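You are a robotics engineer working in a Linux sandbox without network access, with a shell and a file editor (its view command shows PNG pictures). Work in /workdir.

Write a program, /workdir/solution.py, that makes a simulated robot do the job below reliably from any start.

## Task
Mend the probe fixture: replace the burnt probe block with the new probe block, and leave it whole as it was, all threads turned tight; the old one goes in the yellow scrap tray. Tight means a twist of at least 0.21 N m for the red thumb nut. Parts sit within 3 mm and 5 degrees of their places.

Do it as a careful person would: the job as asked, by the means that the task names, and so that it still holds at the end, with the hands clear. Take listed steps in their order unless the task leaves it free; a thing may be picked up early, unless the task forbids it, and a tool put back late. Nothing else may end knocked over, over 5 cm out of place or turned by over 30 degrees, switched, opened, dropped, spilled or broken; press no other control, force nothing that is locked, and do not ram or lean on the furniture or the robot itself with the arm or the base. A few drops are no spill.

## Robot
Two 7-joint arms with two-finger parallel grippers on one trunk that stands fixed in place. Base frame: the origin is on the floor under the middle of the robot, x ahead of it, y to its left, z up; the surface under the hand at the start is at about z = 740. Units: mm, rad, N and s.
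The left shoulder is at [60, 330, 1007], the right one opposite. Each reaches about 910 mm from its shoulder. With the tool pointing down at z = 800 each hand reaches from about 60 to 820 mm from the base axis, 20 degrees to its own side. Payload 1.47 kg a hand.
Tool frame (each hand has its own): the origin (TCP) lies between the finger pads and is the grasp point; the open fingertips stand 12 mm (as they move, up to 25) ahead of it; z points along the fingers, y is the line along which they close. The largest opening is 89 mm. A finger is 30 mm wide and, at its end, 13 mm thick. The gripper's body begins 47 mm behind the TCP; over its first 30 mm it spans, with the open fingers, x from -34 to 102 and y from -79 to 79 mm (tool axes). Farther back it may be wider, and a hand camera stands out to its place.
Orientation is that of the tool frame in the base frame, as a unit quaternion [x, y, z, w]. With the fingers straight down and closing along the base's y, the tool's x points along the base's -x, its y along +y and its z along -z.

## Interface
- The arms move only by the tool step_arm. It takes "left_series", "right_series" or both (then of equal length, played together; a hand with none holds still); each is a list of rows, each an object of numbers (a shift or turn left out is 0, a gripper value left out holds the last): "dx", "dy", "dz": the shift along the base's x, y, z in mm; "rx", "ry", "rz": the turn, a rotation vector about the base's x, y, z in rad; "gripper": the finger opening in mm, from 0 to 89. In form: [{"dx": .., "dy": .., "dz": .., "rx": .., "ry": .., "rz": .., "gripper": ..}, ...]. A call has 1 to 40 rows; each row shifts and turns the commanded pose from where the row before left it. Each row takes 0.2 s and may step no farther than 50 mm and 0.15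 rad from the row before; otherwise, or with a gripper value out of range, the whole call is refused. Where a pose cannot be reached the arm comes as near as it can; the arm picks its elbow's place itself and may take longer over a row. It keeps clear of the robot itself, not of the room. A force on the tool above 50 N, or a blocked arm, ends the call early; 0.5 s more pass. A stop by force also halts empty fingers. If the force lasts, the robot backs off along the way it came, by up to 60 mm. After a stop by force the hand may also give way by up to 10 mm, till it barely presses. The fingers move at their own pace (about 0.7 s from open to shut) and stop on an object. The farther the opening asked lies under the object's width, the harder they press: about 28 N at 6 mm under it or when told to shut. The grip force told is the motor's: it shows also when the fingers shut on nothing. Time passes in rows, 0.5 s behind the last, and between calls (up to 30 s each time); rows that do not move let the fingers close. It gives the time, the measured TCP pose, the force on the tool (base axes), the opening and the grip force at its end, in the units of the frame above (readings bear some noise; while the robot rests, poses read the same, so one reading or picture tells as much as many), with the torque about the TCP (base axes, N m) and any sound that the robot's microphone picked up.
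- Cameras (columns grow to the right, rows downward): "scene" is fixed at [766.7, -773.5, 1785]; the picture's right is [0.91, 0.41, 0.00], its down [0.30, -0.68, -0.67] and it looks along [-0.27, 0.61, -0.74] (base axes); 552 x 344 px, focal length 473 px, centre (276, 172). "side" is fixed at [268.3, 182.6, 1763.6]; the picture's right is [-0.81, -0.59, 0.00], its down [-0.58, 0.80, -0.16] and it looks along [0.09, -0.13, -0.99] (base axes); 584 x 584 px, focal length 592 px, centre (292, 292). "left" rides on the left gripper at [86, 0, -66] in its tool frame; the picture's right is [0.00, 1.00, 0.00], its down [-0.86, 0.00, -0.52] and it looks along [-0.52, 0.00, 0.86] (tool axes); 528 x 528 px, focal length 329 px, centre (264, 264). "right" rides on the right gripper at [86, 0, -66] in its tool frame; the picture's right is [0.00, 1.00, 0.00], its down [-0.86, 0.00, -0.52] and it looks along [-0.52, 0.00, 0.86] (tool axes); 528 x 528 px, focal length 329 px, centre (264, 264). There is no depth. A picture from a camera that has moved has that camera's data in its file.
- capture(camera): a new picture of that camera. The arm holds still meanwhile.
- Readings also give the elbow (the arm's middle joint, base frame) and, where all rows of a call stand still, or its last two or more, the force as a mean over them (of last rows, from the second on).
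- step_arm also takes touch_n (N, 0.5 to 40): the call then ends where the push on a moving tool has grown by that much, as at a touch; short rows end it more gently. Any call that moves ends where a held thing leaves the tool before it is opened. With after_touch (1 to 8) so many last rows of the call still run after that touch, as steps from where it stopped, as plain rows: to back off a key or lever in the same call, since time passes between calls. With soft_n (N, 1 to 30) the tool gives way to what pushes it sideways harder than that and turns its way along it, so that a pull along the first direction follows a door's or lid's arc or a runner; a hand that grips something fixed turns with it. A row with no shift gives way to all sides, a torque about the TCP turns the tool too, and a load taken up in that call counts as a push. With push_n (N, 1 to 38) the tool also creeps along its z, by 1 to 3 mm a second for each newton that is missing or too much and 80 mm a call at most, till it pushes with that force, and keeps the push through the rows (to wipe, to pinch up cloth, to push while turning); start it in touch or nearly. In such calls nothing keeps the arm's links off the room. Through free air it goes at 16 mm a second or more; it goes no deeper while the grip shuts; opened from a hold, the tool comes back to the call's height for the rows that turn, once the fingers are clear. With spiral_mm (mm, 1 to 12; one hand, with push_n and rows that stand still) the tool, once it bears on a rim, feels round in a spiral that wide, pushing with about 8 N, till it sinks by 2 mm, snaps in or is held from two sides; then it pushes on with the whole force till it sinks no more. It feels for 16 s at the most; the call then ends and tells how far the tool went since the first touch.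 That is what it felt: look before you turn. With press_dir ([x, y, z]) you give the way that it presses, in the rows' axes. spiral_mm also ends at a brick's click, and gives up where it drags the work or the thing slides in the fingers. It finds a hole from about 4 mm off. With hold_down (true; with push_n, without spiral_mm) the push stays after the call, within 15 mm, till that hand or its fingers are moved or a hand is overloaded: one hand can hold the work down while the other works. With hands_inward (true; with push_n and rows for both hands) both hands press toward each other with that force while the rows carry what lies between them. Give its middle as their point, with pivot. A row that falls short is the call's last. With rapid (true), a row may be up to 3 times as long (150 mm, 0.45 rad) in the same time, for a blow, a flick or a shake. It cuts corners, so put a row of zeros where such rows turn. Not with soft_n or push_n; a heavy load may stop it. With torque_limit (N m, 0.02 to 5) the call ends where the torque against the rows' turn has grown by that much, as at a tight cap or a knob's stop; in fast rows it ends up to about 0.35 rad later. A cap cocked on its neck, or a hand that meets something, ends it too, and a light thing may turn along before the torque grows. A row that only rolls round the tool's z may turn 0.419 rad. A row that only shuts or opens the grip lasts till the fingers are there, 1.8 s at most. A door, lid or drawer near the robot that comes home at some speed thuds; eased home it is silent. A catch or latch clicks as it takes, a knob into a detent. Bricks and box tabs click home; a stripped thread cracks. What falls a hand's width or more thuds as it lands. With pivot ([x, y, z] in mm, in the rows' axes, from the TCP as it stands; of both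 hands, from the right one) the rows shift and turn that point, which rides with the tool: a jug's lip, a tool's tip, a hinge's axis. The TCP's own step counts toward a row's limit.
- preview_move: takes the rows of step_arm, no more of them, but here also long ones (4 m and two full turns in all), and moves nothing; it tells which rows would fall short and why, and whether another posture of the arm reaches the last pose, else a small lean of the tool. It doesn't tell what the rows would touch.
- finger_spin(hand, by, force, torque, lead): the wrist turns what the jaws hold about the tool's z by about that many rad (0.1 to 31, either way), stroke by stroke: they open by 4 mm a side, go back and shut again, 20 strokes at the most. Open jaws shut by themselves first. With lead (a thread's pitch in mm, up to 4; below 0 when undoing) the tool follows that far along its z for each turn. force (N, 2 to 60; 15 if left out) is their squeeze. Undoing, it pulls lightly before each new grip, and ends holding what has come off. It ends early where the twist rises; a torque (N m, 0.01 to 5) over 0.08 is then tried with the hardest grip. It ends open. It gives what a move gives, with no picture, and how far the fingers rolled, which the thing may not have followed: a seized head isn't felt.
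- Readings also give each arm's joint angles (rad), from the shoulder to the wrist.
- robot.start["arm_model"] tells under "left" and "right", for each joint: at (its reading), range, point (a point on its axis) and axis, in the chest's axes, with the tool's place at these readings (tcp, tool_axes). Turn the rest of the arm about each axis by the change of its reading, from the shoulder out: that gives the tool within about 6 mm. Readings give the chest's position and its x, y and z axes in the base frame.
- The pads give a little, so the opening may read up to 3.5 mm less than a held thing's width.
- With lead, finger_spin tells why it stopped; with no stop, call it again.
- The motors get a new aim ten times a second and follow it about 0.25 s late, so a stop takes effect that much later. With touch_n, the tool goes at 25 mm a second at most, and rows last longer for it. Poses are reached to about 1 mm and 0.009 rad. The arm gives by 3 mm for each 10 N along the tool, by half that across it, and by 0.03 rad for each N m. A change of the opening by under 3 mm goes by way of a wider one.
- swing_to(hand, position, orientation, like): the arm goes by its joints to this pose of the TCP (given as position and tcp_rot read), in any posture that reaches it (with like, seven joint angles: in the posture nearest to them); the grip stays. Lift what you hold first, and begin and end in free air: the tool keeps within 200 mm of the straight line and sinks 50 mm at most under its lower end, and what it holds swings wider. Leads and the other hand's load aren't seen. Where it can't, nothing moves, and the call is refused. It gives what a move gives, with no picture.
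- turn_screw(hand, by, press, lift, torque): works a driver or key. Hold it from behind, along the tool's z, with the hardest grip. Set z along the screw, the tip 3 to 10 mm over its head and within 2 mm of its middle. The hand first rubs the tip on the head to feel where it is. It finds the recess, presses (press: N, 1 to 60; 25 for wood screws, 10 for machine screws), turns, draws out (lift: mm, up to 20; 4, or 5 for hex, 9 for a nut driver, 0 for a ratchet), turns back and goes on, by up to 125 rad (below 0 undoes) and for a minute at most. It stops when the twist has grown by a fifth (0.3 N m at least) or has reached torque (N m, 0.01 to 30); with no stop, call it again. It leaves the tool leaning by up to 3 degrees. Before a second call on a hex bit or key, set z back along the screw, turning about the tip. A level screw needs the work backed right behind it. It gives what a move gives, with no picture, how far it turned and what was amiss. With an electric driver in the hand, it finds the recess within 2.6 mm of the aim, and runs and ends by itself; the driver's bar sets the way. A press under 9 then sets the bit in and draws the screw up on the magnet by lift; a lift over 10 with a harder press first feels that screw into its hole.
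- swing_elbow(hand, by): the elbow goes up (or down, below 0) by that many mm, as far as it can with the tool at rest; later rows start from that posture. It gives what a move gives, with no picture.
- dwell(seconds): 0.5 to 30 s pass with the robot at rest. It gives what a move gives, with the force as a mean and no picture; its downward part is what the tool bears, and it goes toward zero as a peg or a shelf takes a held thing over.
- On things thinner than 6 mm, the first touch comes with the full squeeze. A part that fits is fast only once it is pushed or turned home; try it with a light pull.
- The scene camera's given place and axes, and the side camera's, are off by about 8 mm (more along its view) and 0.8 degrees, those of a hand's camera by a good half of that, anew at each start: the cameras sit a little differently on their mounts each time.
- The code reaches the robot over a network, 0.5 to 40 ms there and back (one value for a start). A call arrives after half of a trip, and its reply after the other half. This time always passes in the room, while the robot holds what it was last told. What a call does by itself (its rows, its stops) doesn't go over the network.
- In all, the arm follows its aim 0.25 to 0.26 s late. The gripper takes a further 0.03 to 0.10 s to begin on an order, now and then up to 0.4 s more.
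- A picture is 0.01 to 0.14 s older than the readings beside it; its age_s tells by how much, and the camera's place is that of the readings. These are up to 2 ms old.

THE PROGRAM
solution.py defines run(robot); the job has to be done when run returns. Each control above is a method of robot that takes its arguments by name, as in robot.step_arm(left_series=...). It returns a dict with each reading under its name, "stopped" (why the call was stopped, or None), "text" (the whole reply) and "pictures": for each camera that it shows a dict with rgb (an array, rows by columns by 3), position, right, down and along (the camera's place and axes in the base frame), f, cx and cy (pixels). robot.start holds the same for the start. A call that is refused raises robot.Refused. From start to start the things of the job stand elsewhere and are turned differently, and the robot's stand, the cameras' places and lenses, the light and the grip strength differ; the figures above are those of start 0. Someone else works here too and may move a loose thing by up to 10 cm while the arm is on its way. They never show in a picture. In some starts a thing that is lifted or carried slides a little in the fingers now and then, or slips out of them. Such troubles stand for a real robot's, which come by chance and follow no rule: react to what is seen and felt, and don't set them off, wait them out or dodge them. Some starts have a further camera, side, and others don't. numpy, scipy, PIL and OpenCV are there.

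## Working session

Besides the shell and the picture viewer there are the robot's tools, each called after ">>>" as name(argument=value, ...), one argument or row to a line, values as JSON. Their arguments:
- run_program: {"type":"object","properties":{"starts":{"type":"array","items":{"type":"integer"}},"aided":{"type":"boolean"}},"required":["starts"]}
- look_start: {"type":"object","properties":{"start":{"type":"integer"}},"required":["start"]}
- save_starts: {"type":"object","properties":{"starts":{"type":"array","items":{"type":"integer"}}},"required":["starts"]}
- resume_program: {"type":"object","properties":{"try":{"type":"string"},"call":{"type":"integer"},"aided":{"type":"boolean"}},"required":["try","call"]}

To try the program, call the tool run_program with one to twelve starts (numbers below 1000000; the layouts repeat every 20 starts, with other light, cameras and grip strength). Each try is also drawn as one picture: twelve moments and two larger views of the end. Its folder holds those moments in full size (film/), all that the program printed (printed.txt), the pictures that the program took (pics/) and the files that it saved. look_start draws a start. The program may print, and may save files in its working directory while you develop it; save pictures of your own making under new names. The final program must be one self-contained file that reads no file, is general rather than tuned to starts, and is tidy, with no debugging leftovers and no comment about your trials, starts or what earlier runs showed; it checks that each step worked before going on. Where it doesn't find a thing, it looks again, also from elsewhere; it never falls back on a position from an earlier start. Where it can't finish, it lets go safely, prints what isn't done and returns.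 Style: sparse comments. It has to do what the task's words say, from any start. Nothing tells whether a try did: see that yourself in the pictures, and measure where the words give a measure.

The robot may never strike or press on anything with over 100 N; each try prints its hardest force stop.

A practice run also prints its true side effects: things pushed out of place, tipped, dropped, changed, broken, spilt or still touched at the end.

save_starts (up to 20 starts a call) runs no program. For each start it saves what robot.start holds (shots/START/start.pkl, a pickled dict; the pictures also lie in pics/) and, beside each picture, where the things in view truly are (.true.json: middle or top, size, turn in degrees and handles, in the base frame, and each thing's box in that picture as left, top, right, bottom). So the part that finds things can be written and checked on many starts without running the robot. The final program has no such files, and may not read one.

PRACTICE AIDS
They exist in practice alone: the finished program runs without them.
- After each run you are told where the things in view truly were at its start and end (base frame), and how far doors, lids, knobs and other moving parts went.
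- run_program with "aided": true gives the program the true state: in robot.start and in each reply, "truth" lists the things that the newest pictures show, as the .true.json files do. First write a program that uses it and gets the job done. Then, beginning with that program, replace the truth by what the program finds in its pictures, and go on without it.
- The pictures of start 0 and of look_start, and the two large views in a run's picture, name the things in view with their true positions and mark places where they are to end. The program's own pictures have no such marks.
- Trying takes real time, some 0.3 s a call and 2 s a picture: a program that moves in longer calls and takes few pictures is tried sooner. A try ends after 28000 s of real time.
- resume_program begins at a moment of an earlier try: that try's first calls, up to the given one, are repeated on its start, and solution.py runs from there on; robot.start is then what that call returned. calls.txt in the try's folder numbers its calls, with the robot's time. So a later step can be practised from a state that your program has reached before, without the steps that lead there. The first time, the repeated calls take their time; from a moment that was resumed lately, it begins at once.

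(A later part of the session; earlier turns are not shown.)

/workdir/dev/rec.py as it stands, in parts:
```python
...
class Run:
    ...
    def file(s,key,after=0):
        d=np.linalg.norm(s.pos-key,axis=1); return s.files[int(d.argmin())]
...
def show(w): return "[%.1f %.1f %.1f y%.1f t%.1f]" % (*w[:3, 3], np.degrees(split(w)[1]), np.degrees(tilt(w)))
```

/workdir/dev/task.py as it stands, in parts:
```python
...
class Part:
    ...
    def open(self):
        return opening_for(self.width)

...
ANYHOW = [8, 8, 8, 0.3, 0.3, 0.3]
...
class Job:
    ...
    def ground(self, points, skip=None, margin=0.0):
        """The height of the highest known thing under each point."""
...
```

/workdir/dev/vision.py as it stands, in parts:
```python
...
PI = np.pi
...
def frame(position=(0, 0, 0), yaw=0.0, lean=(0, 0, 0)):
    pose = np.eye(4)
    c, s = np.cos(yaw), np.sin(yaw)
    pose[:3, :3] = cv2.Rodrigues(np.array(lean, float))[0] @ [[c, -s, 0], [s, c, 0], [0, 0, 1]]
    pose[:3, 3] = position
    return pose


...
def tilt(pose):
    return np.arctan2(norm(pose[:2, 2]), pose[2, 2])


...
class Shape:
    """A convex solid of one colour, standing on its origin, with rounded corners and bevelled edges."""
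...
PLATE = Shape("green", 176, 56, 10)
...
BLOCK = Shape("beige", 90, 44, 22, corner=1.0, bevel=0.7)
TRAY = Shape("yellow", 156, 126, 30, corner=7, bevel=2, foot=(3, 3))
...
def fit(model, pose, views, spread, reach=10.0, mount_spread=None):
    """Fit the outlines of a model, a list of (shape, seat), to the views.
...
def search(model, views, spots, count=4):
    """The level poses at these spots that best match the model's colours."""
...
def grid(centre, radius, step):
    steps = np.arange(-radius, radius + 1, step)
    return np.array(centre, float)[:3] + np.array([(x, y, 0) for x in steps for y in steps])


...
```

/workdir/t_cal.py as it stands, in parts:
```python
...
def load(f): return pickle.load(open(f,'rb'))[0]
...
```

View /workdir/my/a.png

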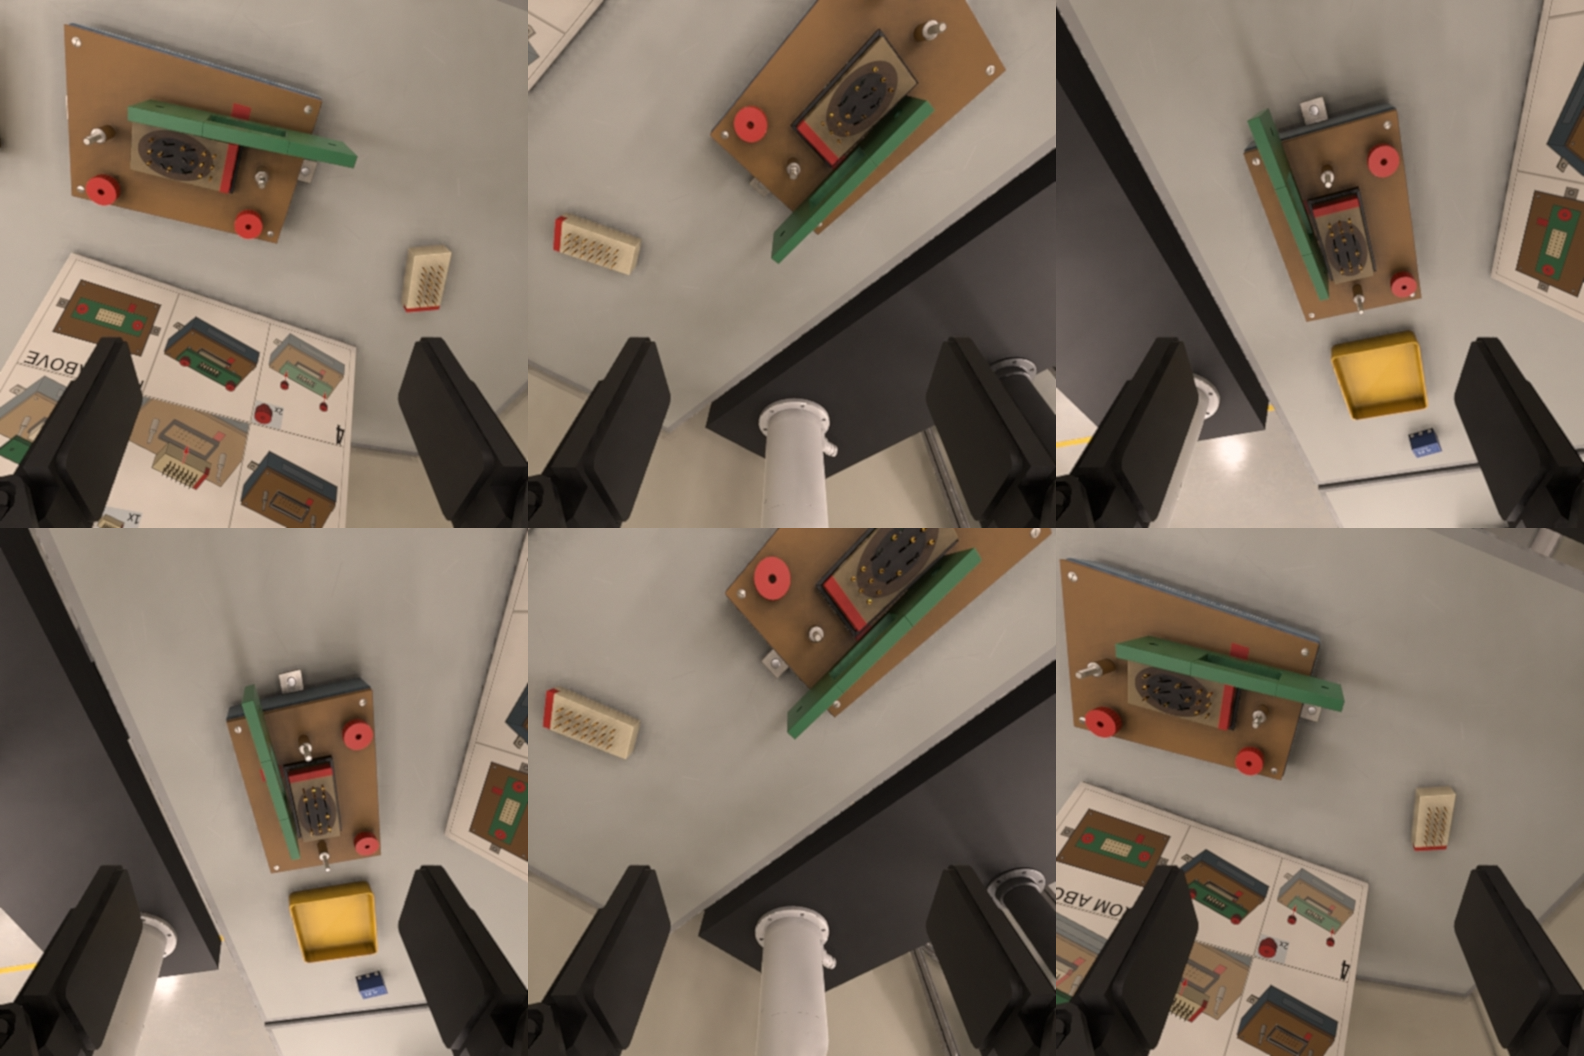

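```bash
cd /workdir && cp dev/task.py my/task_029.py && cp dev/vision.py my/vision_029.py && cat > my/edge.py <<'E'
import sys; sys.path.insert(0,'/workdir/dev')
from rec import *
import time
R=Run('029_start125')
groups={}
for r in R.fits:
    if r['by']=='recognise' and r['model'][0][0]=='PLATE' and list(r['spread'])==ANYHOW:
        groups.setdefault(tuple(np.round(r['views'][0],0)),[]).append(r)
for k,rs in list(groups.items())[:12]:
    views=R.views(rs[0]); print(k,[v.file[-12:] for v in views])
    for r in rs[:5]:
        pose,sup=r['out']; line=show(pose)+' %.2f'%sup
        for i in range(3):
            pose,sup=fit([(PLATE,frame())],pose,views,ANYHOW,14)
            line+=' > t%.0f %.2f'%(np.degrees(tilt(pose)),sup)
        print('   ',line,show(pose))
E
python3 my/edge.py
```

```text
(np.float64(309.0), np.float64(-26.0), np.float64(1111.0)) ['178_left.png', '181_left.png', '185_left.png']
    [356.1 -32.8 799.2 y93.3 t57.2] 0.44 > t57 0.42 > t57 0.42 > t57 0.42 [356.0 -32.2 798.6 y93.3 t56.8]
    [354.8 -10.5 798.3 y93.4 t56.5] 0.41 > t57 0.41 > t57 0.41 > t57 0.41 [354.8 -9.7 798.3 y93.3 t56.7]
    [371.9 -14.2 813.2 y93.0 t37.9] 0.26 > t41 0.26 > t59 0.29 > t69 0.44 [360.7 -30.5 804.4 y92.9 t69.2]
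    [356.7 -45.7 798.4 y93.0 t56.7] 0.41 > t57 0.44 > t57 0.43 > t57 0.42 [356.0 -32.2 798.6 y93.3 t56.8]
    [343.3 24.7 808.5 y93.2 t26.4] 0.20 > t24 0.20 > t23 0.19 > t18 0.19 [341.7 24.8 812.8 y93.2 t18.5]
(np.float64(387.0), np.float64(129.0), np.float64(1112.0)) ['189_left.png', '192_left.png', '195_left.png']
    [339.0 -23.9 806.5 y89.6 t5.9] 0.21 > t65 0.36 > t65 0.36 > t65 0.36 [350.2 -28.2 850.5 y88.5 t65.4]
    [363.2 -27.0 798.9 y93.0 t61.0] 0.45 > t61 0.45 > t61 0.45 > t61 0.45 [363.3 -28.1 798.9 y93.0 t61.1]
    [363.7 -36.9 799.0 y93.1 t61.0] 0.44 > t61 0.44 > t61 0.44 > t61 0.44 [363.7 -36.5 799.0 y93.0 t61.0]
    [355.8 27.8 802.1 y93.5 t63.3] 0.28 > t63 0.28 > t63 0.28 > t63 0.28 [355.8 27.7 802.3 y93.5 t63.4]
    [360.8 16.9 798.7 y92.7 t61.1] 0.32 > t61 0.34 > t61 0.34 > t61 0.34 [361.1 12.2 798.7 y92.8 t61.1]
(np.float64(408.0), np.float64(59.0), np.float64(1112.0)) ['200_left.png', '203_left.png', '206_left.png']
    [334.8 -30.7 779.0 y87.6 t15.9] 0.44 > t16 0.42 > t16 0.43 > t16 0.42 [334.1 -29.3 777.9 y87.1 t15.7]
    [325.7 -31.4 765.3 y93.1 t10.0] 0.44 > t11 0.44 > t12 0.44 > t12 0.44 [328.5 -31.3 769.6 y91.6 t11.8]
    [366.2 -29.0 825.2 y109.4 t30.0] 0.33 > t32 0.35 > t32 0.36 > t32 0.35 [375.1 -16.7 839.2 y109.4 t32.5]
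    [380.9 -31.1 802.3 y123.0 t10.3] 0.12 > t14 0.11 > t21 0.16 > t32 0.32 [374.9 -21.1 838.0 y109.0 t31.8]
    [336.7 21.4 784.8 y86.9 t16.2] 0.31 > t16 0.30 > t16 0.30 > t16 0.31 [336.2 20.3 784.1 y86.8 t16.1]
(np.float64(347.0), np.float64(-40.0), np.float64(1112.0)) ['211_left.png', '214_left.png', '217_left.png']
    [381.7 -28.2 775.3 y92.5 t29.3] 0.59 > t29 0.60 > t29 0.59 > t29 0.59 [381.9 -29.3 775.1 y92.7 t29.2]
    [379.2 35.0 773.1 y91.6 t29.4] 0.49 > t30 0.51 > t30 0.50 > t30 0.50 [379.3 32.5 773.4 y91.6 t29.5]
    [380.0 8.2 774.6 y92.4 t29.5] 0.54 > t29 0.54 > t29 0.54 > t29 0.54 [380.0 8.5 774.5 y92.4 t29.4]
    [343.5 -30.9 792.6 y92.8 t3.2] 0.28 > t14 0.29 > t19 0.31 > t20 0.31 [341.4 -32.7 798.0 y89.6 t20.1]
    [447.9 -81.2 790.1 y4.7 t3.6] 0.17 > t1 0.19 > t1 0.19 > t1 0.19 [448.0 -85.5 790.1 y2.5 t1.5]
(np.float64(381.0), np.float64(-118.0), np.float64(1112.0)) ['221_left.png', '225_left.png', '228_left.png']
    [344.1 -31.2 785.5 y96.0 t40.3] 0.43 > t41 0.44 > t41 0.44 > t41 0.44 [344.2 -31.9 785.4 y96.2 t40.5]
    [344.4 -39.1 786.5 y96.4 t40.2] 0.40 > t41 0.44 > t41 0.44 > t41 0.44 [344.2 -31.9 785.4 y96.2 t40.5]
    [339.4 25.4 785.5 y93.9 t34.3] 0.44 > t34 0.45 > t34 0.44 > t34 0.45 [339.4 26.0 785.6 y93.9 t34.4]
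    [364.4 0.2 810.1 y95.4 t48.7] 0.23 > t96 0.63 > t96 0.63 > t96 0.64 [353.5 -8.9 820.1 y93.1 t95.5]
    [348.9 -107.5 798.4 y96.9 t43.2] 0.25 > t48 0.27 > t49 0.28 > t48 0.31 [350.2 -95.3 792.1 y96.0 t48.3]
(np.float64(444.0), np.float64(321.0), np.float64(1112.0)) ['232_left.png', '235_left.png', '239_left.png']
    [389.4 -26.1 801.0 y128.7 t6.9] 0.15 > t32 0.31 > t36 0.32 > t38 0.36 [367.4 -26.7 827.9 y124.8 t38.3]
    [320.1 -23.7 787.3 y44.5 t43.8] 0.25 > t44 0.24 > t39 0.29 > t39 0.28 [302.3 -19.4 784.0 y35.3 t39.1]
    [282.5 13.4 750.5 y8.2 t25.8] 0.19 > t27 0.22 > t26 0.21 > t25 0.21 [284.6 20.6 754.8 y5.4 t25.4]
    [336.9 25.1 785.6 y93.1 t14.0] 0.27 > t14 0.27 > t14 0.27 > t14 0.27 [336.8 25.1 785.5 y93.2 t14.0]
    [354.3 2.1 802.9 y36.0 t62.8] 0.41 > t71 0.37 > t71 0.36 > t71 0.35 [356.0 4.6 803.0 y32.2 t71.2]
(np.float64(309.0), np.float64(-26.0), np.float64(1112.0)) ['245_left.png', '248_left.png', '251_left.png']
    [356.1 -32.5 799.6 y93.3 t57.0] 0.42 > t57 0.42 > t57 0.42 > t57 0.42 [356.1 -31.9 799.5 y93.2 t57.0]
    [341.9 -19.2 816.4 y92.0 t16.6] 0.23 > t8 0.25 > t60 0.26 > t72 0.39 [352.5 -28.5 850.1 y89.9 t72.4]
    [373.4 -28.3 820.5 y93.1 t33.8] 0.39 > t27 0.28 > t24 0.28 > t20 0.28 [377.2 -29.2 821.5 y93.1 t20.2]
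    [344.0 24.5 808.2 y93.2 t29.3] 0.19 > t27 0.20 > t24 0.20 > t22 0.19 [342.4 25.2 811.6 y93.2 t21.8]
    [357.7 26.0 804.1 y92.6 t69.1] 0.32 > t69 0.32 > t69 0.32 > t69 0.32 [357.7 26.0 804.4 y92.6 t69.2]
(np.float64(347.0), np.float64(-41.0), np.float64(1112.0)) ['277_left.png', '280_left.png', '283_left.png']
    [381.8 -28.4 774.9 y92.4 t29.4] 0.59 > t29 0.60 > t29 0.59 > t29 0.59 [381.8 -29.6 774.8 y92.4 t29.3]
    [379.5 31.2 772.5 y91.5 t29.4] 0.50 > t30 0.50 > t30 0.51 > t30 0.51 [379.4 30.5 773.0 y91.8 t29.5]
    [379.9 11.6 774.1 y92.4 t29.6] 0.53 > t30 0.53 > t30 0.53 > t30 0.53 [379.9 11.9 774.0 y92.4 t29.5]
    [391.5 -29.7 796.1 y52.2 t45.4] 0.12 > t52 0.16 > t52 0.19 > t52 0.20 [387.1 -34.1 770.9 y46.9 t51.8]
    [384.5 -54.9 829.6 y94.2 t13.4] 0.23 > t15 0.25 > t27 0.26 > t39 0.31 [380.8 -38.0 809.2 y101.4 t38.7]
(np.float64(382.0), np.float64(-117.0), np.float64(1112.0)) ['287_left.png', '291_left.png', '294_left.png']
    [343.5 -31.0 783.2 y96.2 t40.3] 0.45 > t41 0.44 > t41 0.44 > t41 0.44 [343.7 -31.5 783.2 y96.1 t40.6]
    [344.4 -44.4 785.5 y96.6 t40.6] 0.39 > t41 0.42 > t41 0.44 > t41 0.44 [343.7 -31.6 783.2 y96.0 t40.6]
    [339.2 3.0 781.0 y93.8 t31.2] 0.34 > t40 0.41 > t40 0.40 > t40 0.40 [341.1 8.5 775.3 y95.9 t39.5]
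    [338.4 38.0 769.4 y95.0 t37.3] 0.48 > t38 0.51 > t40 0.42 > t41 0.44 [340.6 26.9 776.1 y95.0 t40.8]
    [348.2 -112.1 796.5 y95.9 t42.2] 0.24 > t49 0.29 > t49 0.28 > t49 0.30 [350.3 -101.1 790.5 y95.6 t49.0]
(np.float64(444.0), np.float64(319.0), np.float64(1112.0)) ['298_left.png', '301_left.png', '304_left.png']
    [387.7 -26.9 800.1 y129.0 t6.1] 0.14 > t31 0.33 > t34 0.33 > t33 0.33 [362.6 -33.4 820.7 y119.3 t33.4]
    [337.3 18.0 786.0 y94.6 t14.5] 0.29 > t15 0.29 > t15 0.29 > t15 0.29 [337.2 18.0 785.8 y94.6 t14.5]
    [241.2 -23.2 739.5 y2.7 t3.9] 0.12 > t8 0.15 > t13 0.16 > t14 0.16 [240.9 -27.3 742.3 y9.8 t14.1]
    [355.2 -18.9 805.3 y72.2 t12.6] 0.15 > t27 0.17 > t24 0.19 > t27 0.19 [371.7 -5.3 819.9 y86.4 t27.1]
    [321.9 -24.3 789.7 y46.1 t45.1] 0.24 > t44 0.24 > t39 0.29 > t39 0.31 [300.5 -19.8 784.9 y35.5 t39.2]
(np.float64(308.0), np.float64(-25.0), np.float64(1111.0)) ['311_left.png', '314_left.png', '317_left.png']
    [360.9 -30.8 804.1 y93.0 t69.1] 0.45 > t69 0.46 > t69 0.46 > t69 0.46 [360.9 -30.8 804.2 y93.0 t69.1]
    [344.5 -30.3 836.4 y90.1 t46.4] 0.24 > t72 0.39 > t72 0.41 > t72 0.40 [353.2 -29.7 845.2 y92.9 t72.0]
    [344.8 24.0 802.5 y93.3 t28.0] 0.19 > t57 0.32 > t57 0.32 > t57 0.32 [353.0 25.3 798.1 y93.2 t56.6]
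    [359.0 -86.2 798.1 y92.9 t56.6] 0.31 > t57 0.31 > t60 0.30 > t60 0.31 [358.8 -79.4 803.7 y92.9 t60.4]
    [339.0 -56.0 808.1 y89.1 t6.1] 0.17 > t13 0.24 > t22 0.23 > t72 0.40 [353.1 -29.4 845.7 y91.6 t72.1]
(np.float64(387.0), np.float64(130.0), np.float64(1111.0)) ['321_left.png', '324_left.png', '328_left.png']
    [363.2 -26.3 799.4 y93.0 t60.6] 0.45 > t61 0.45 > t61 0.45 > t61 0.45 [363.3 -26.8 799.4 y93.0 t60.7]
    [356.9 -30.6 825.9 y107.8 t63.9] 0.31 > t64 0.29 > t64 0.29 > t64 0.29 [356.8 -29.9 826.2 y109.3 t64.0]
    [348.6 -31.6 838.3 y91.9 t69.3] 0.19 > t65 0.36 > t65 0.36 > t65 0.36 [350.1 -28.1 851.0 y88.7 t65.1]
    [350.1 26.9 840.7 y121.9 t66.3] 0.20 > t66 0.18 > t66 0.19 > t66 0.20 [348.6 29.4 846.8 y121.2 t66.2]
    [361.0 16.0 799.2 y92.8 t60.7] 0.33 > t61 0.33 > t61 0.33 > t61 0.33 [360.9 16.4 799.2 y92.8 t60.8]
```

```bash
cd /workdir && cat > my/edge.py <<'E'
import sys; sys.path.insert(0,'/workdir/dev')
from rec import *
import time
R=Run('029_start125')
groups={}
for r in R.fits:
    if r['by']=='recognise' and r['model'][0][0]=='PLATE' and list(r['spread'])==ANYHOW:
        groups.setdefault(tuple(np.round(r['views'][0],0)),[]).append(r)
ON_EDGE=frame((0,5,28),lean=(PI/2,0,0))
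EDGE=Shape("green",176,10,56)
job=Job.__new__(Job); job.table=740.3; job.fixture=frame((397.4,-79.4,790.3),PI/2); job.obstacles=[]; job.tray=Part('t',TRAY)
job.old=Part('b',BLOCK,pose=job.fixture); job.parts=[job.old]
for k,rs in list(groups.items())[:12]:
    views=R.views(rs[0]); print([v.file[-12:] for v in views])
    spots=grid((390,-20,0),300,7); spots[:,2]=job.ground(spots)
    t=time.time()
    gs=search([(EDGE,frame())],views,spots,3)
    for g in gs:
        line=show(g)
        pose,sup=fit([(PLATE,frame())],g@ON_EDGE,views,ANYHOW,14)
        line+=' > %s %.2f'%(show(pose),sup)
        pose,sup=fit([(PLATE,frame())],pose,views,ANYHOW,14)
        line+=' > %s %.2f'%(show(pose),sup)
        print('   ',line)
    print('   %.1f s'%(time.time()-t))
E
python3 my/edge.py
```

```text
['178_left.png', '181_left.png', '185_left.png']
    [363.0 -33.0 790.3 y90.0 t0.0] > [356.3 -29.4 817.8 y92.9 t89.9] 0.83 > [356.3 -29.4 817.8 y92.9 t89.9] 0.83
    [356.0 -61.0 790.3 y90.0 t0.0] > [357.3 -47.2 817.9 y93.0 t89.8] 0.64 > [356.9 -41.3 817.9 y93.0 t89.8] 0.67
    [356.0 16.0 790.3 y100.0 t0.0] > [353.6 18.0 817.8 y92.8 t90.0] 0.52 > [353.8 16.1 817.6 y92.7 t89.9] 0.54
   1.4 s
['189_left.png', '192_left.png', '195_left.png']
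    [363.0 -33.0 790.3 y90.0 t0.0] > [356.4 -29.4 817.9 y93.2 t90.0] 0.85 > [356.4 -29.4 817.9 y93.2 t90.0] 0.85
    [363.0 9.0 790.3 y90.0 t0.0] > [354.2 9.6 817.9 y92.8 t90.1] 0.62 > [354.0 12.8 817.9 y92.8 t90.1] 0.61
    [363.0 -61.0 790.3 y90.0 t0.0] > [357.4 -48.3 818.0 y93.3 t90.0] 0.65 > [357.3 -46.2 817.9 y93.3 t90.0] 0.66
   1.4 s
['200_left.png', '203_left.png', '206_left.png']
    [356.0 -33.0 790.3 y90.0 t0.0] > [356.2 -30.1 818.3 y93.2 t91.2] 0.75 > [356.2 -30.1 818.4 y93.2 t91.2] 0.75
    [363.0 16.0 790.3 y80.0 t0.0] > [352.0 21.4 816.3 y93.9 t90.8] 0.40 > [351.2 20.0 815.0 y94.2 t90.8] 0.40
    [370.0 -12.0 790.3 y90.0 t0.0] > [356.3 -30.0 818.5 y93.2 t91.2] 0.75 > [356.2 -30.1 818.4 y93.2 t91.2] 0.75
   1.5 s
['211_left.png', '214_left.png', '217_left.png']
    [363.0 -33.0 790.3 y90.0 t0.0] > [356.6 -29.1 818.0 y92.6 t89.1] 0.99 > [356.6 -29.1 818.0 y92.6 t89.1] 0.99
    [363.0 2.0 790.3 y90.0 t0.0] > [355.7 -9.4 817.6 y92.4 t89.0] 0.82 > [356.0 -14.1 817.6 y92.3 t89.1] 0.84
    [363.0 -75.0 790.3 y90.0 t0.0] > [358.6 -67.2 818.3 y92.6 t89.1] 0.69 > [357.9 -53.9 818.2 y92.6 t89.1] 0.75
   1.4 s
['221_left.png', '225_left.png', '228_left.png']
    [356.0 -26.0 790.3 y90.0 t0.0] > [355.5 -29.1 818.0 y93.0 t91.3] 0.79 > [355.5 -29.1 818.0 y93.0 t91.3] 0.79
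    [356.0 16.0 790.3 y90.0 t0.0] > [353.5 11.5 818.1 y93.0 t91.2] 0.63 > [353.5 10.7 818.1 y93.0 t91.2] 0.64
    [356.0 -54.0 790.3 y90.0 t0.0] > [356.5 -46.3 818.0 y93.3 t91.2] 0.61 > [356.5 -46.4 818.0 y93.3 t91.2] 0.61
   1.6 s
['232_left.png', '235_left.png', '239_left.png']
    [363.0 23.0 790.3 y80.0 t0.0] > [353.4 23.8 818.4 y94.1 t91.1] 0.41 > [353.5 23.8 818.6 y93.9 t91.1] 0.42
    [349.0 2.0 790.3 y80.0 t0.0] > [351.9 -14.9 813.5 y95.4 t91.4] 0.57 > [356.6 -30.2 819.6 y92.3 t90.9] 0.63
    [272.0 -5.0 740.3 y20.0 t0.0] > [282.8 -13.5 773.6 y39.1 t114.7] 0.19 > [283.3 -14.2 773.2 y41.5 t116.3] 0.19
   1.1 s
['245_left.png', '248_left.png', '251_left.png']
    [363.0 -33.0 790.3 y90.0 t0.0] > [356.4 -29.4 818.4 y93.0 t89.8] 0.82 > [356.4 -29.4 818.4 y93.0 t89.8] 0.82
    [363.0 -61.0 790.3 y100.0 t0.0] > [358.2 -61.5 818.5 y93.4 t89.7] 0.56 > [357.9 -57.7 818.5 y93.4 t89.8] 0.57
    [356.0 2.0 790.3 y100.0 t0.0] > [354.6 2.2 818.5 y92.8 t89.9] 0.59 > [354.7 1.8 818.5 y92.8 t89.9] 0.59
   1.5 s
['277_left.png', '280_left.png', '283_left.png']
    [363.0 -26.0 790.3 y90.0 t0.0] > [356.7 -29.1 817.8 y92.5 t89.2] 0.98 > [356.7 -29.1 817.8 y92.5 t89.2] 0.98
    [363.0 -54.0 790.3 y90.0 t0.0] > [357.6 -48.0 818.0 y92.6 t89.2] 0.78 > [357.2 -41.0 818.0 y92.6 t89.2] 0.82
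    [363.0 9.0 790.3 y90.0 t0.0] > [355.9 -9.4 817.1 y92.0 t89.2] 0.82 > [356.1 -14.6 817.3 y92.0 t89.2] 0.84
   1.5 s
['287_left.png', '291_left.png', '294_left.png']
    [356.0 -26.0 790.3 y90.0 t0.0] > [355.3 -29.0 816.9 y93.0 t91.1] 0.80 > [355.3 -29.0 816.9 y93.0 t91.1] 0.80
    [356.0 23.0 790.3 y90.0 t0.0] > [352.4 24.8 816.8 y92.4 t91.1] 0.62 > [352.4 24.8 816.7 y92.4 t91.1] 0.62
    [356.0 -54.0 790.3 y90.0 t0.0] > [356.1 -44.9 816.9 y93.3 t91.1] 0.62 > [356.1 -44.6 816.9 y93.3 t91.2] 0.61
   1.7 s
['298_left.png', '301_left.png', '304_left.png']
    [356.0 23.0 790.3 y70.0 t0.0] > [344.5 24.6 804.6 y105.7 t97.0] 0.39 > [343.0 19.5 801.3 y106.0 t97.3] 0.39
    [377.0 37.0 740.3 y20.0 t0.0] > [374.2 62.4 752.4 y-3.4 t105.3] 0.10 > [370.7 61.2 749.1 y-4.6 t107.5] 0.10
    [272.0 2.0 740.3 y20.0 t0.0] > [283.5 -11.5 774.8 y42.0 t113.6] 0.19 > [283.2 -13.3 776.1 y39.1 t115.0] 0.19
   1.2 s
['311_left.png', '314_left.png', '317_left.png']
    [363.0 -33.0 790.3 y90.0 t0.0] > [356.3 -29.3 817.7 y93.1 t89.8] 0.83 > [356.3 -29.3 817.7 y93.1 t89.8] 0.83
    [356.0 -61.0 790.3 y90.0 t0.0] > [357.8 -56.8 817.8 y93.5 t89.8] 0.60 > [357.8 -56.8 817.7 y93.5 t89.8] 0.59
    [356.0 -5.0 790.3 y90.0 t0.0] > [355.4 -12.7 817.9 y92.8 t89.8] 0.66 > [355.5 -13.6 817.9 y93.0 t89.9] 0.67
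   1.6 s
['321_left.png', '324_left.png', '328_left.png']
    [363.0 -33.0 790.3 y90.0 t0.0] > [356.4 -29.2 818.4 y93.2 t89.9] 0.86 > [356.4 -29.2 818.4 y93.2 t89.9] 0.86
    [356.0 -5.0 790.3 y90.0 t0.0] > [354.9 -2.6 818.5 y92.9 t89.9] 0.63 > [354.7 0.7 818.5 y92.9 t90.0] 0.63
    [356.0 23.0 790.3 y90.0 t0.0] > [353.3 25.7 818.4 y92.6 t90.2] 0.55 > [353.2 26.1 818.3 y92.5 t90.2] 0.55
   1.4 s
```

```bash
cd /workdir && grep -n -B14 -A14 "spiral" runs/029_start132/log.txt | cut -c1-330; grep -l spiral runs/0[12]*/log.txt; python3 - <<'E'
import pickle,numpy as np
C=pickle.load(open('/workdir/runs/029_start132/calls.pkl','rb'))
i=[k for k,c in enumerate(C) if 'spiral_mm' in c[2]][0]
for c in C[i-5:i+6]:
    r=c[3]; print(c[1],c[2],r['time_s'],r['left_position'],r['left_ft_force'],r['left_opening'],r['stopped'])
E
```

```text
96-419   holds guard plate [0.7 -0.0 -25.2 y0.0 t0.1] 55.90 22.60
97-432   in hand [0.5 0.1 -25.0 y0.1 t0.1] 1.01 55.90 22.20
98-440   gap -0.11 [0.4 0.3] [0.7, 0.1, 0.3]
99-440   gap -0.11 [0.4 0.3] [0.7, 0.1, 0.3]
100-440   gap -0.11 [0.4 0.3] [0.7, 0.1, 0.3]
101-445   track guard plate [496.8 19.5 812.0 y89.9 t0.1] 0.99
102-445 == screw the first nut tight elbows 1272.80 1277.90
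103-445   grasp thumb nut [0.0 0.0 30.0 y90.0 t0.0] 0.84 0.46
104-451   track thumb nut [548.6 91.4 790.4 y90.6 t0.0] 1.00
105-457   track thumb nut [548.3 91.5 790.3 y92.8 t0.0] 0.96
106-459   holds thumb nut [1.3 -0.0 -30.5 y0.0 t0.0] 27.10 27.60
107-464   in hand [1.1 0.6 -31.0 y-0.0 t0.1] 0.93 27.10 27.30
108-468   gap 4.48 [ 0.5 -0.6] [0.0, 0.6, -0.2]
109-470   gap 3.58 [ 0.2 -0.2] [-0.5, 0.6, 1.3]
110:487   spiral ['chest axes: [[1.0, 0.0, 0.0003], [0.0, 1.0, 0.0002], [-0.0003, -0.0002, 1.0]]']
111-487   gap -1.13 [-0.7  0.8] [-4.3, -9.0, 9.5]
112-491 TROUBLE the left hand fell short of its place
113-506   candidate thumb nut [496.4 91.7 834.1 y0.0 t0.0] [496.4 91.3 829.0 y-10.2 t0.0] 1.00 True [24, 24, 24]
114-506   candidate thumb nut [546.4 -48.3 809.2 y0.0 t0.0] [549.5 -53.0 791.1 y5.5 t0.0] 0.88 True [24, 15, 24]
115-506   candidate thumb nut [456.4 61.7 790.1 y0.0 t0.0] [451.0 68.8 781.6 y-24.0 t46.5] 0.35 True [10, -8, -2]
116-506   candidate thumb nut [576.4 -78.3 740.1 y0.0 t0.0] [572.7 -71.0 736.3 y15.0 t0.0] 0.20 True [24, 0, -10]
117-506   candidate thumb nut [561.4 -98.3 740.1 y0.0 t0.0] [560.0 -96.6 738.5 y1.0 t0.0] 0.37 True [-24, 0, 24]
118-506 found thumb nut [496.4 91.3 829.0 y169.8 t0.0]
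119-521   pull -3.00 0.00 27.70
120-585   torque stop at stroke 8 0.80
121-604   spin 0.38 0 40.80 |fingers rolled: 2.007|strokes: 3
122-618   spin 0.33 1 41.00 |fingers rolled: 0.017|strokes: 2|stopped: the twist at the wrist rose to the torque asked for
123-631   spin 0.30 2 41.40 |fingers rolled: 0.035|strokes: 2|stopped: the twist at the wrist rose to the torque asked for
124-638   track thumb nut [496.7 91.5 822.2 y90.1 t0.0] 1.00
runs/021_start40/log.txt
runs/024_start104/log.txt
runs/028_start119/log.txt
runs/029_start122/log.txt
runs/029_start132/log.txt
runs/029_start135/log.txt
step_arm {'left_series': 1} 465.3 [497.5, 91.0, 869.3] [-0.1, 1.2, 0.2] 27.1 None
step_arm {'left_series': 1} 466.0 [498.1, 91.9, 869.3] [-0.7, 0.2, -0.2] 27.1 None
step_arm {'left_series': 1} 466.7 [498.1, 91.7, 870.3] [-0.3, 0.3, 0.2] 27.1 None
step_arm {'left_series': 10, 'touch_n': 4} 468.4 [498.2, 90.7, 864.0] [0.0, 0.6, -0.2] 27.1 stopped in row 6 (left hand): the force on the tool changed by as much as was asked; the commanded pose now lies on the row's line, as far along as the tool got
step_arm {'left_series': 7, 'push_n': 7, 'soft_n': 1.5} 470.3 [497.9, 91.1, 863.1] [-0.5, 0.6, 1.3] 27.1 None
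step_arm {'left_series': 2, 'push_n': 8, 'spiral_mm': 3.5} 487.4 [497.0, 92.1, 858.4] [-4.3, -9.0, 9.5] 27.1 None
step_arm {'left_series': 1} 488.8 [496.9, 92.1, 858.3] [0.1, -0.2, -0.3] 38.5 None
step_arm {'left_series': 3} 489.9 [499.4, 100.0, 875.0] [1.1, 0.3, 0.6] 38.5 None
step_arm {'left_series': 1} 490.6 [497.8, 100.7, 904.3] [0.1, -0.2, -0.4] 38.5 None
step_arm {'left_series': 1} 491.3 [498.1, 100.4, 904.6] [0.3, -0.5, 0.0] 38.5 None
step_arm {'left_series': 3} 492.5 [498.5, 100.8, 933.7] [0.7, -0.8, 0.1] 38.5 None
```

```bash
cd /workdir && for r in 021_start40 024_start104 028_start119 029_start122 029_start135; do echo == $r; grep -B4 -A3 "spiral" runs/$r/log.txt | cut -c1-130 | grep -v "spiral"; python3 - <<E
import pickle,numpy as np
C=pickle.load(open('/workdir/runs/$r/calls.pkl','rb'))
for i in [k for k,c in enumerate(C) if 'spiral_mm' in c[2]]:
  for c in C[i-3:i+4]:
    r=c[3]; n=c[0]; print('     ',c[2],r['time_s'],r[n+'_position'],r[n+'_ft_force'],r[n+'_opening'],(r['stopped'] or '')[:30])
E
done; grep -h -B1 "gap" runs/029*/log.txt | grep -A1 "in hand" | grep -v "^--" | paste - - | awk '$0~/-3[01]\.[0-9] y/' | cut -c1-150 | head -60
```

```text
== 021_start40
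385   slid? [1.1 -0.3 -23.7 y0.1 t0.0] 0.74
385   slid? [1.1 -0.3 -23.7 y0.1 t0.0] 0.74
389   gap 21.43 [0.8 0.4] [0.4, 1.5, 0.5]
391   gap 4.83 [0.4 0.6] [-0.3, 0.3, -1.6]
408   gap -0.56 [-0.4  0.7] [-1.2, 0.5, 5.3]
413   track guard plate [447.0 19.5 812.5 y89.9 t0.2] 0.98
413 == screw the first nut tight elbows 1287.70 1275.60
      {'left_series': 1} 387.6 [447.1, 20.0, 862.4] [-0.1, -0.7, -1.1] 56.2 
      {'left_series': 21, 'touch_n': 4} 389.1 [447.9, 20.1, 857.7] [0.4, 1.5, 0.5] 56.2 stopped in row 5 (left hand): 
      {'left_series': 7, 'push_n': 7, 'soft_n': 1.5} 391.1 [447.5, 20.3, 841.1] [-0.3, 0.3, -1.6] 56.2 
      {'left_series': 2, 'push_n': 8, 'spiral_mm': 3.5} 408.4 [446.7, 20.4, 835.7] [-1.2, 0.5, 5.3] 56.2 
      {'left_series': 1} 409.7 [446.7, 20.3, 835.7] [-0.7, -0.1, -0.1] 71.7 
      {'left_series': 3} 410.9 [445.3, 21.3, 855.3] [-0.2, 0.3, 0.6] 71.7 
      {'left_series': 1} 411.7 [445.5, 21.9, 884.1] [0.6, 0.3, -0.2] 71.7 
== 024_start104
380   holds guard plate [-0.7 0.0 -24.5 y0.0 t0.0] 56.10 21.80
391   in hand [-0.8 -0.1 -24.5 y0.1 t0.1] 1.00 56.10 22.20
396   gap 22.29 [ 0.4 -2. ] [0.6, 0.5, -0.3]
398   gap 22.19 [ 0.4 -2.1] [-0.8, 0.3, 4.8]
402   gap 0.18 [0.6 0.4] [0.1, -2.9, -0.9]
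405   track guard plate [548.1 21.5 812.4 y90.1 t0.2] 0.98
405 == screw the first nut tight elbows 1246.50 1277.90
      {'left_series': 1} 393.9 [547.5, 20.8, 863.4] [0.5, 0.0, -1.6] 56.1 
      {'left_series': 21, 'touch_n': 4} 395.6 [547.6, 19.3, 858.9] [0.6, 0.5, -0.3] 56.1 stopped in row 6 (left hand): 
      {'left_series': 7, 'push_n': 7, 'soft_n': 1.5} 397.5 [547.6, 19.2, 858.8] [-0.8, 0.3, 4.8] 56.1 
      {'left_series': 2, 'push_n': 8, 'spiral_mm': 3.5} 401.5 [547.8, 21.7, 836.8] [0.1, -2.9, -0.9] 56.1 stopped in row 2 (left hand): 
      {'left_series': 1} 402.4 [547.8, 21.7, 836.8] [-0.6, -0.2, 0.1] 71.6 
      {'left_series': 3} 403.5 [548.0, 21.4, 857.6] [0.7, 0.6, 0.3] 71.6 
      {'left_series': 1} 404.2 [546.8, 21.7, 889.2] [-0.2, 1.0, -1.0] 71.6 
== 028_start119
416   slid? [0.2 0.1 -36.2 y-0.0 t1.1] 0.80
416   slid? [0.2 0.1 -36.2 y-0.0 t1.1] 0.81
421   gap 6.54 [-1.  -0.3] [0.3, 0.6, 0.0]
423   gap 6.34 [-0.7 -0.3] [0.4, 0.8, 5.6]
426   gap 0.27 [-1.3  0.2] [-0.7, 0.1, -1.2]
430   track new block [397.7 19.5 790.9 y90.1 t0.6] 1.00
430 == refit the guard plate elbows 1297.00 1279.10
      {'left_series': 1} 418.6 [397.2, 19.8, 838.4] [-0.7, 0.2, -1.0] 44.5 
      {'left_series': 12, 'touch_n': 4} 420.6 [396.5, 19.6, 833.0] [0.3, 0.6, 0.0] 44.5 stopped in row 7 (left hand): 
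      {'left_series': 7, 'push_n': 7, 'soft_n': 1.5} 422.6 [396.8, 19.6, 832.8] [0.4, 0.8, 5.6] 44.5 
      {'left_series': 2, 'push_n': 8, 'spiral_mm': 3.5} 425.9 [396.2, 20.1, 826.7] [-0.7, 0.1, -1.2] 44.5 stopped in row 2 (left hand): 
      {'left_series': 1} 426.9 [396.6, 19.8, 826.5] [-0.8, 0.2, -0.5] 59.7 
      {'left_series': 3} 428.0 [396.6, 18.9, 849.2] [0.5, 0.2, 0.1] 59.7 
      {'left_series': 1} 428.8 [395.3, 20.5, 879.4] [0.3, 0.2, 0.5] 59.7 
== 029_start122
344   holds new block [-0.0 -0.0 -35.7 y180.0 t0.4] 44.10 22.10
358   in hand [0.6 -0.5 -35.1 y-179.9 t0.5] 0.96 44.10 22.70
362   gap 8.27 [0.4 0.1] [-1.4, 0.8, -0.2]
364   gap 3.27 [-0.5  1.6] [2.5, 0.0, -0.6]
381   gap -1.42 [0.5 2.6] [-2.4, -2.3, 7.3]
386   track new block [546.3 19.8 790.7 y89.5 t0.7] 0.96
386 == refit the guard plate elbows 1245.50 1275.10
      {'left_series': 1} 360.4 [547.8, 20.0, 837.4] [-0.1, 0.3, -1.2] 44.1 
      {'left_series': 12, 'touch_n': 4} 362.0 [547.3, 19.7, 833.6] [-1.4, 0.8, -0.2] 44.1 stopped in row 5 (left hand): 
      {'left_series': 7, 'push_n': 7, 'soft_n': 1.5} 363.9 [546.4, 21.2, 828.6] [2.5, 0.0, -0.6] 44.1 
      {'left_series': 2, 'push_n': 8, 'spiral_mm': 3.5} 381.2 [547.4, 22.2, 823.9] [-2.4, -2.3, 7.3] 44.5 
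      {'left_series': 1} 383.0 [547.3, 22.2, 823.9] [-0.6, 0.0, 0.0] 59.9 
      {'left_series': 3} 384.1 [547.2, 24.7, 840.1] [0.2, -0.1, 0.7] 59.9 
      {'left_series': 1} 384.8 [546.9, 23.1, 869.8] [0.6, -0.3, -0.2] 59.9 
== 029_start135
381   slid? [-0.1 -0.2 -33.9 y0.0 t0.4] 0.58
381   slid? [0.1 -0.2 -33.9 y0.0 t0.6] 0.59
386   gap 4.49 [ 0.1 -0.4] [0.7, 0.4, 0.6]
387   gap 4.09 [ 0.3 -0.4] [0.6, 0.5, 5.2]
393   gap -2.10 [0.1 0.4] [-0.1, -0.2, 0.5]
397   track new block [397.5 -130.6 790.8 y90.0 t0.6] 0.99
397 == refit the guard plate elbows 1253.20 1288.00
      {'left_series': 1} 383.2 [397.1, -129.6, 836.9] [0.2, -0.4, -1.7] 45.1 
      {'left_series': 12, 'touch_n': 4} 385.5 [397.2, -130.4, 829.3] [0.7, 0.4, 0.6] 45.1 stopped in row 9 (left hand): 
      {'left_series': 7, 'push_n': 7, 'soft_n': 1.5} 387.4 [397.4, -130.4, 828.9] [0.6, 0.5, 5.2] 45.1 
      {'left_series': 2, 'push_n': 8, 'spiral_mm': 3.5} 393.3 [397.2, -129.6, 822.7] [-0.1, -0.2, 0.5] 44.5 stopped in row 2 (left hand): 
      {'left_series': 1} 394.2 [397.2, -129.5, 822.6] [0.2, 0.4, 0.4] 59.4 
      {'left_series': 3} 395.4 [397.6, -130.0, 845.3] [0.1, -0.7, 0.9] 59.4 
      {'left_series': 1} 396.1 [397.7, -129.4, 874.6] [-0.5, 0.2, 0.8] 59.4 
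231   in hand [-0.9 0.1 -30.8 y0.0 t0.1] 0.96 27.90 22.40	235   gap -0.89 [-0.1 -1.3] [0.8, -0.2, -0.1]
422   in hand [-0.1 0.1 -30.4 y0.0 t0.0] 0.88 26.80 22.80	427   gap -0.33 [-0.4 -0.1] [-0.1, -0.2, 0.2]
589   in hand [-0.6 -0.1 -30.5 y0.0 t0.1] 0.90 28.20 22.80	593   gap -0.74 [ 0.  -0.1] [0.5, 0.3, -0.1]
139   in hand [-0.7 -0.1 -30.7 y-0.0 t0.1] 0.90 27.20 26.50	143   gap -0.34 [ 0.1 -0.7] [-0.4, -1.1, -0.1]
423   in hand [-0.9 -0.3 -30.4 y-0.0 t0.4] 0.89 27.20 26.40	429   gap -0.38 [-0.2 -0.3] [-0.1, -0.1, 0.4]
439   in hand [0.4 0.6 -31.4 y-0.0 t0.3] 0.92 27.30 22.30	444   gap -0.77 [-0.4  0.1] [0.5, 1.0, 0.8]
579   in hand [-0.8 0.6 -30.9 y-0.0 t0.3] 0.85 27.30 22.20	585   gap -0.10 [-0.2  0.3] [0.2, 0.6, 0.2]
139   in hand [-0.3 0.5 -30.2 y0.0 t0.2] 0.95 27.70 21.80	143   gap -0.51 [-0.6  0. ] [0.6, -0.1, 1.0]
232   in hand [-0.6 0.7 -30.2 y-0.0 t0.2] 0.95 28.00 24.80	237   gap -0.65 [0.7 0.6] [-0.5, -0.1, 0.5]
590   in hand [0.1 -0.0 -30.4 y-0.0 t0.0] 0.91 28.10 25.10	595   gap -0.26 [-0.  0.] [-0.3, 0.2, 0.5]
140   in hand [-0.5 0.4 -30.6 y0.0 t0.1] 0.96 27.60 20.90	144   gap -0.78 [0.6 0.8] [0.2, -0.1, 0.6]
234   in hand [-0.4 0.2 -30.5 y0.0 t0.1] 1.01 27.20 20.60	238   gap -0.30 [-0.7  0.1] [-0.8, -0.4, 1.7]
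413   in hand [1.3 0.3 -31.3 y-0.0 t0.2] 0.92 27.70 20.60	417   gap 3.99 [ 0.1 -0.4] [-1.3, -0.2, 0.4]
553   in hand [1.3 0.1 -30.5 y-0.0 t0.0] 0.94 27.50 20.90	556   gap 4.22 [ 0.5 -0.1] [-0.4, 1.1, 0.2]
140   in hand [-0.3 -0.6 -30.3 y-0.0 t0.1] 0.95 28.30 27.30	144   gap -0.59 [-0.2 -0.5] [-0.7, -0.8, 0.3]
234   in hand [-0.4 -0.4 -30.6 y-0.0 t0.1] 0.98 27.40 27.00	239   gap -0.58 [-0.1 -0.3] [0.8, 0.0, 0.5]
240   in hand [-0.0 0.1 -30.1 y-0.0 t0.1] 0.98 27.70 22.30	244   gap -0.56 [ 0.6 -0.7] [0.6, -0.4, 0.4]
140   in hand [-0.4 0.0 -30.2 y-0.0 t0.1] 0.93 27.90 27.70	144   gap -0.57 [ 0.4 -0.4] [0.2, -0.4, 0.8]
233   in hand [-0.3 0.0 -30.3 y-0.0 t0.1] 0.99 27.50 27.20	238   gap -0.32 [-0.5 -0.7] [1.0, 0.2, 2.0]
631   in hand [0.8 -0.1 -30.9 y-0.0 t0.4] 0.97 27.40 27.40	636   gap -0.90 [-0.6  0.2] [0.0, 0.3, 0.3]
464   in hand [1.1 0.6 -31.0 y-0.0 t0.1] 0.93 27.10 27.30	468   gap 4.48 [ 0.5 -0.6] [0.0, 0.6, -0.2]
143   in hand [0.0 0.3 -30.2 y0.0 t0.0] 0.95 28.00 27.50	147   gap -0.31 [-0.1 -0.4] [-1.0, 0.5, 0.7]
235   in hand [-0.1 0.3 -30.5 y0.0 t0.0] 0.94 27.80 27.50	239   gap -0.45 [ 0.1 -0.7] [-1.3, -0.3, -0.2]
452   in hand [0.9 0.2 -30.0 y0.0 t0.1] 0.87 27.80 27.00	456   gap 4.61 [ 0.3 -0.2] [-0.2, 0.0, -0.2]
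637   in hand [0.2 -0.5 -30.5 y0.0 t0.5] 0.95 27.50 27.20	642   gap -0.36 [-0.1 -0.3] [-0.2, -0.6, -0.2]
138   in hand [0.7 0.7 -30.0 y0.0 t0.1] 0.92 28.10 20.50	142   gap 0.25 [ 0.7 -0.4] [0.5, 0.1, -0.1]
236   in hand [0.2 0.8 -30.4 y-0.0 t0.1] 0.98 28.10 22.20	240   gap 0.01 [ 0.8 -0.1] [0.4, 0.0, 1.2]
528   in hand [-0.2 0.7 -30.8 y-0.0 t0.1] 0.92 27.40 19.10	533   gap 0.12 [0.1 0.5] [1.5, 1.0, 0.5]
232   in hand [-0.5 -0.7 -30.1 y-0.0 t0.1] 0.98 28.00 20.10	236   gap -0.64 [0.6 0.4] [0.0, 0.4, 0.7]
410   in hand [0.7 -0.5 -30.9 y0.0 t0.1] 0.91 27.70 20.50	416   gap 0.22 [-0.6 -0. ] [0.3, 0.0, 0.5]
545   in hand [0.4 -0.5 -30.4 y-0.0 t0.2] 0.96 27.90 21.90	549   gap 0.07 [ 0.4 -0.2] [-0.2, -0.8, 0.1]
```

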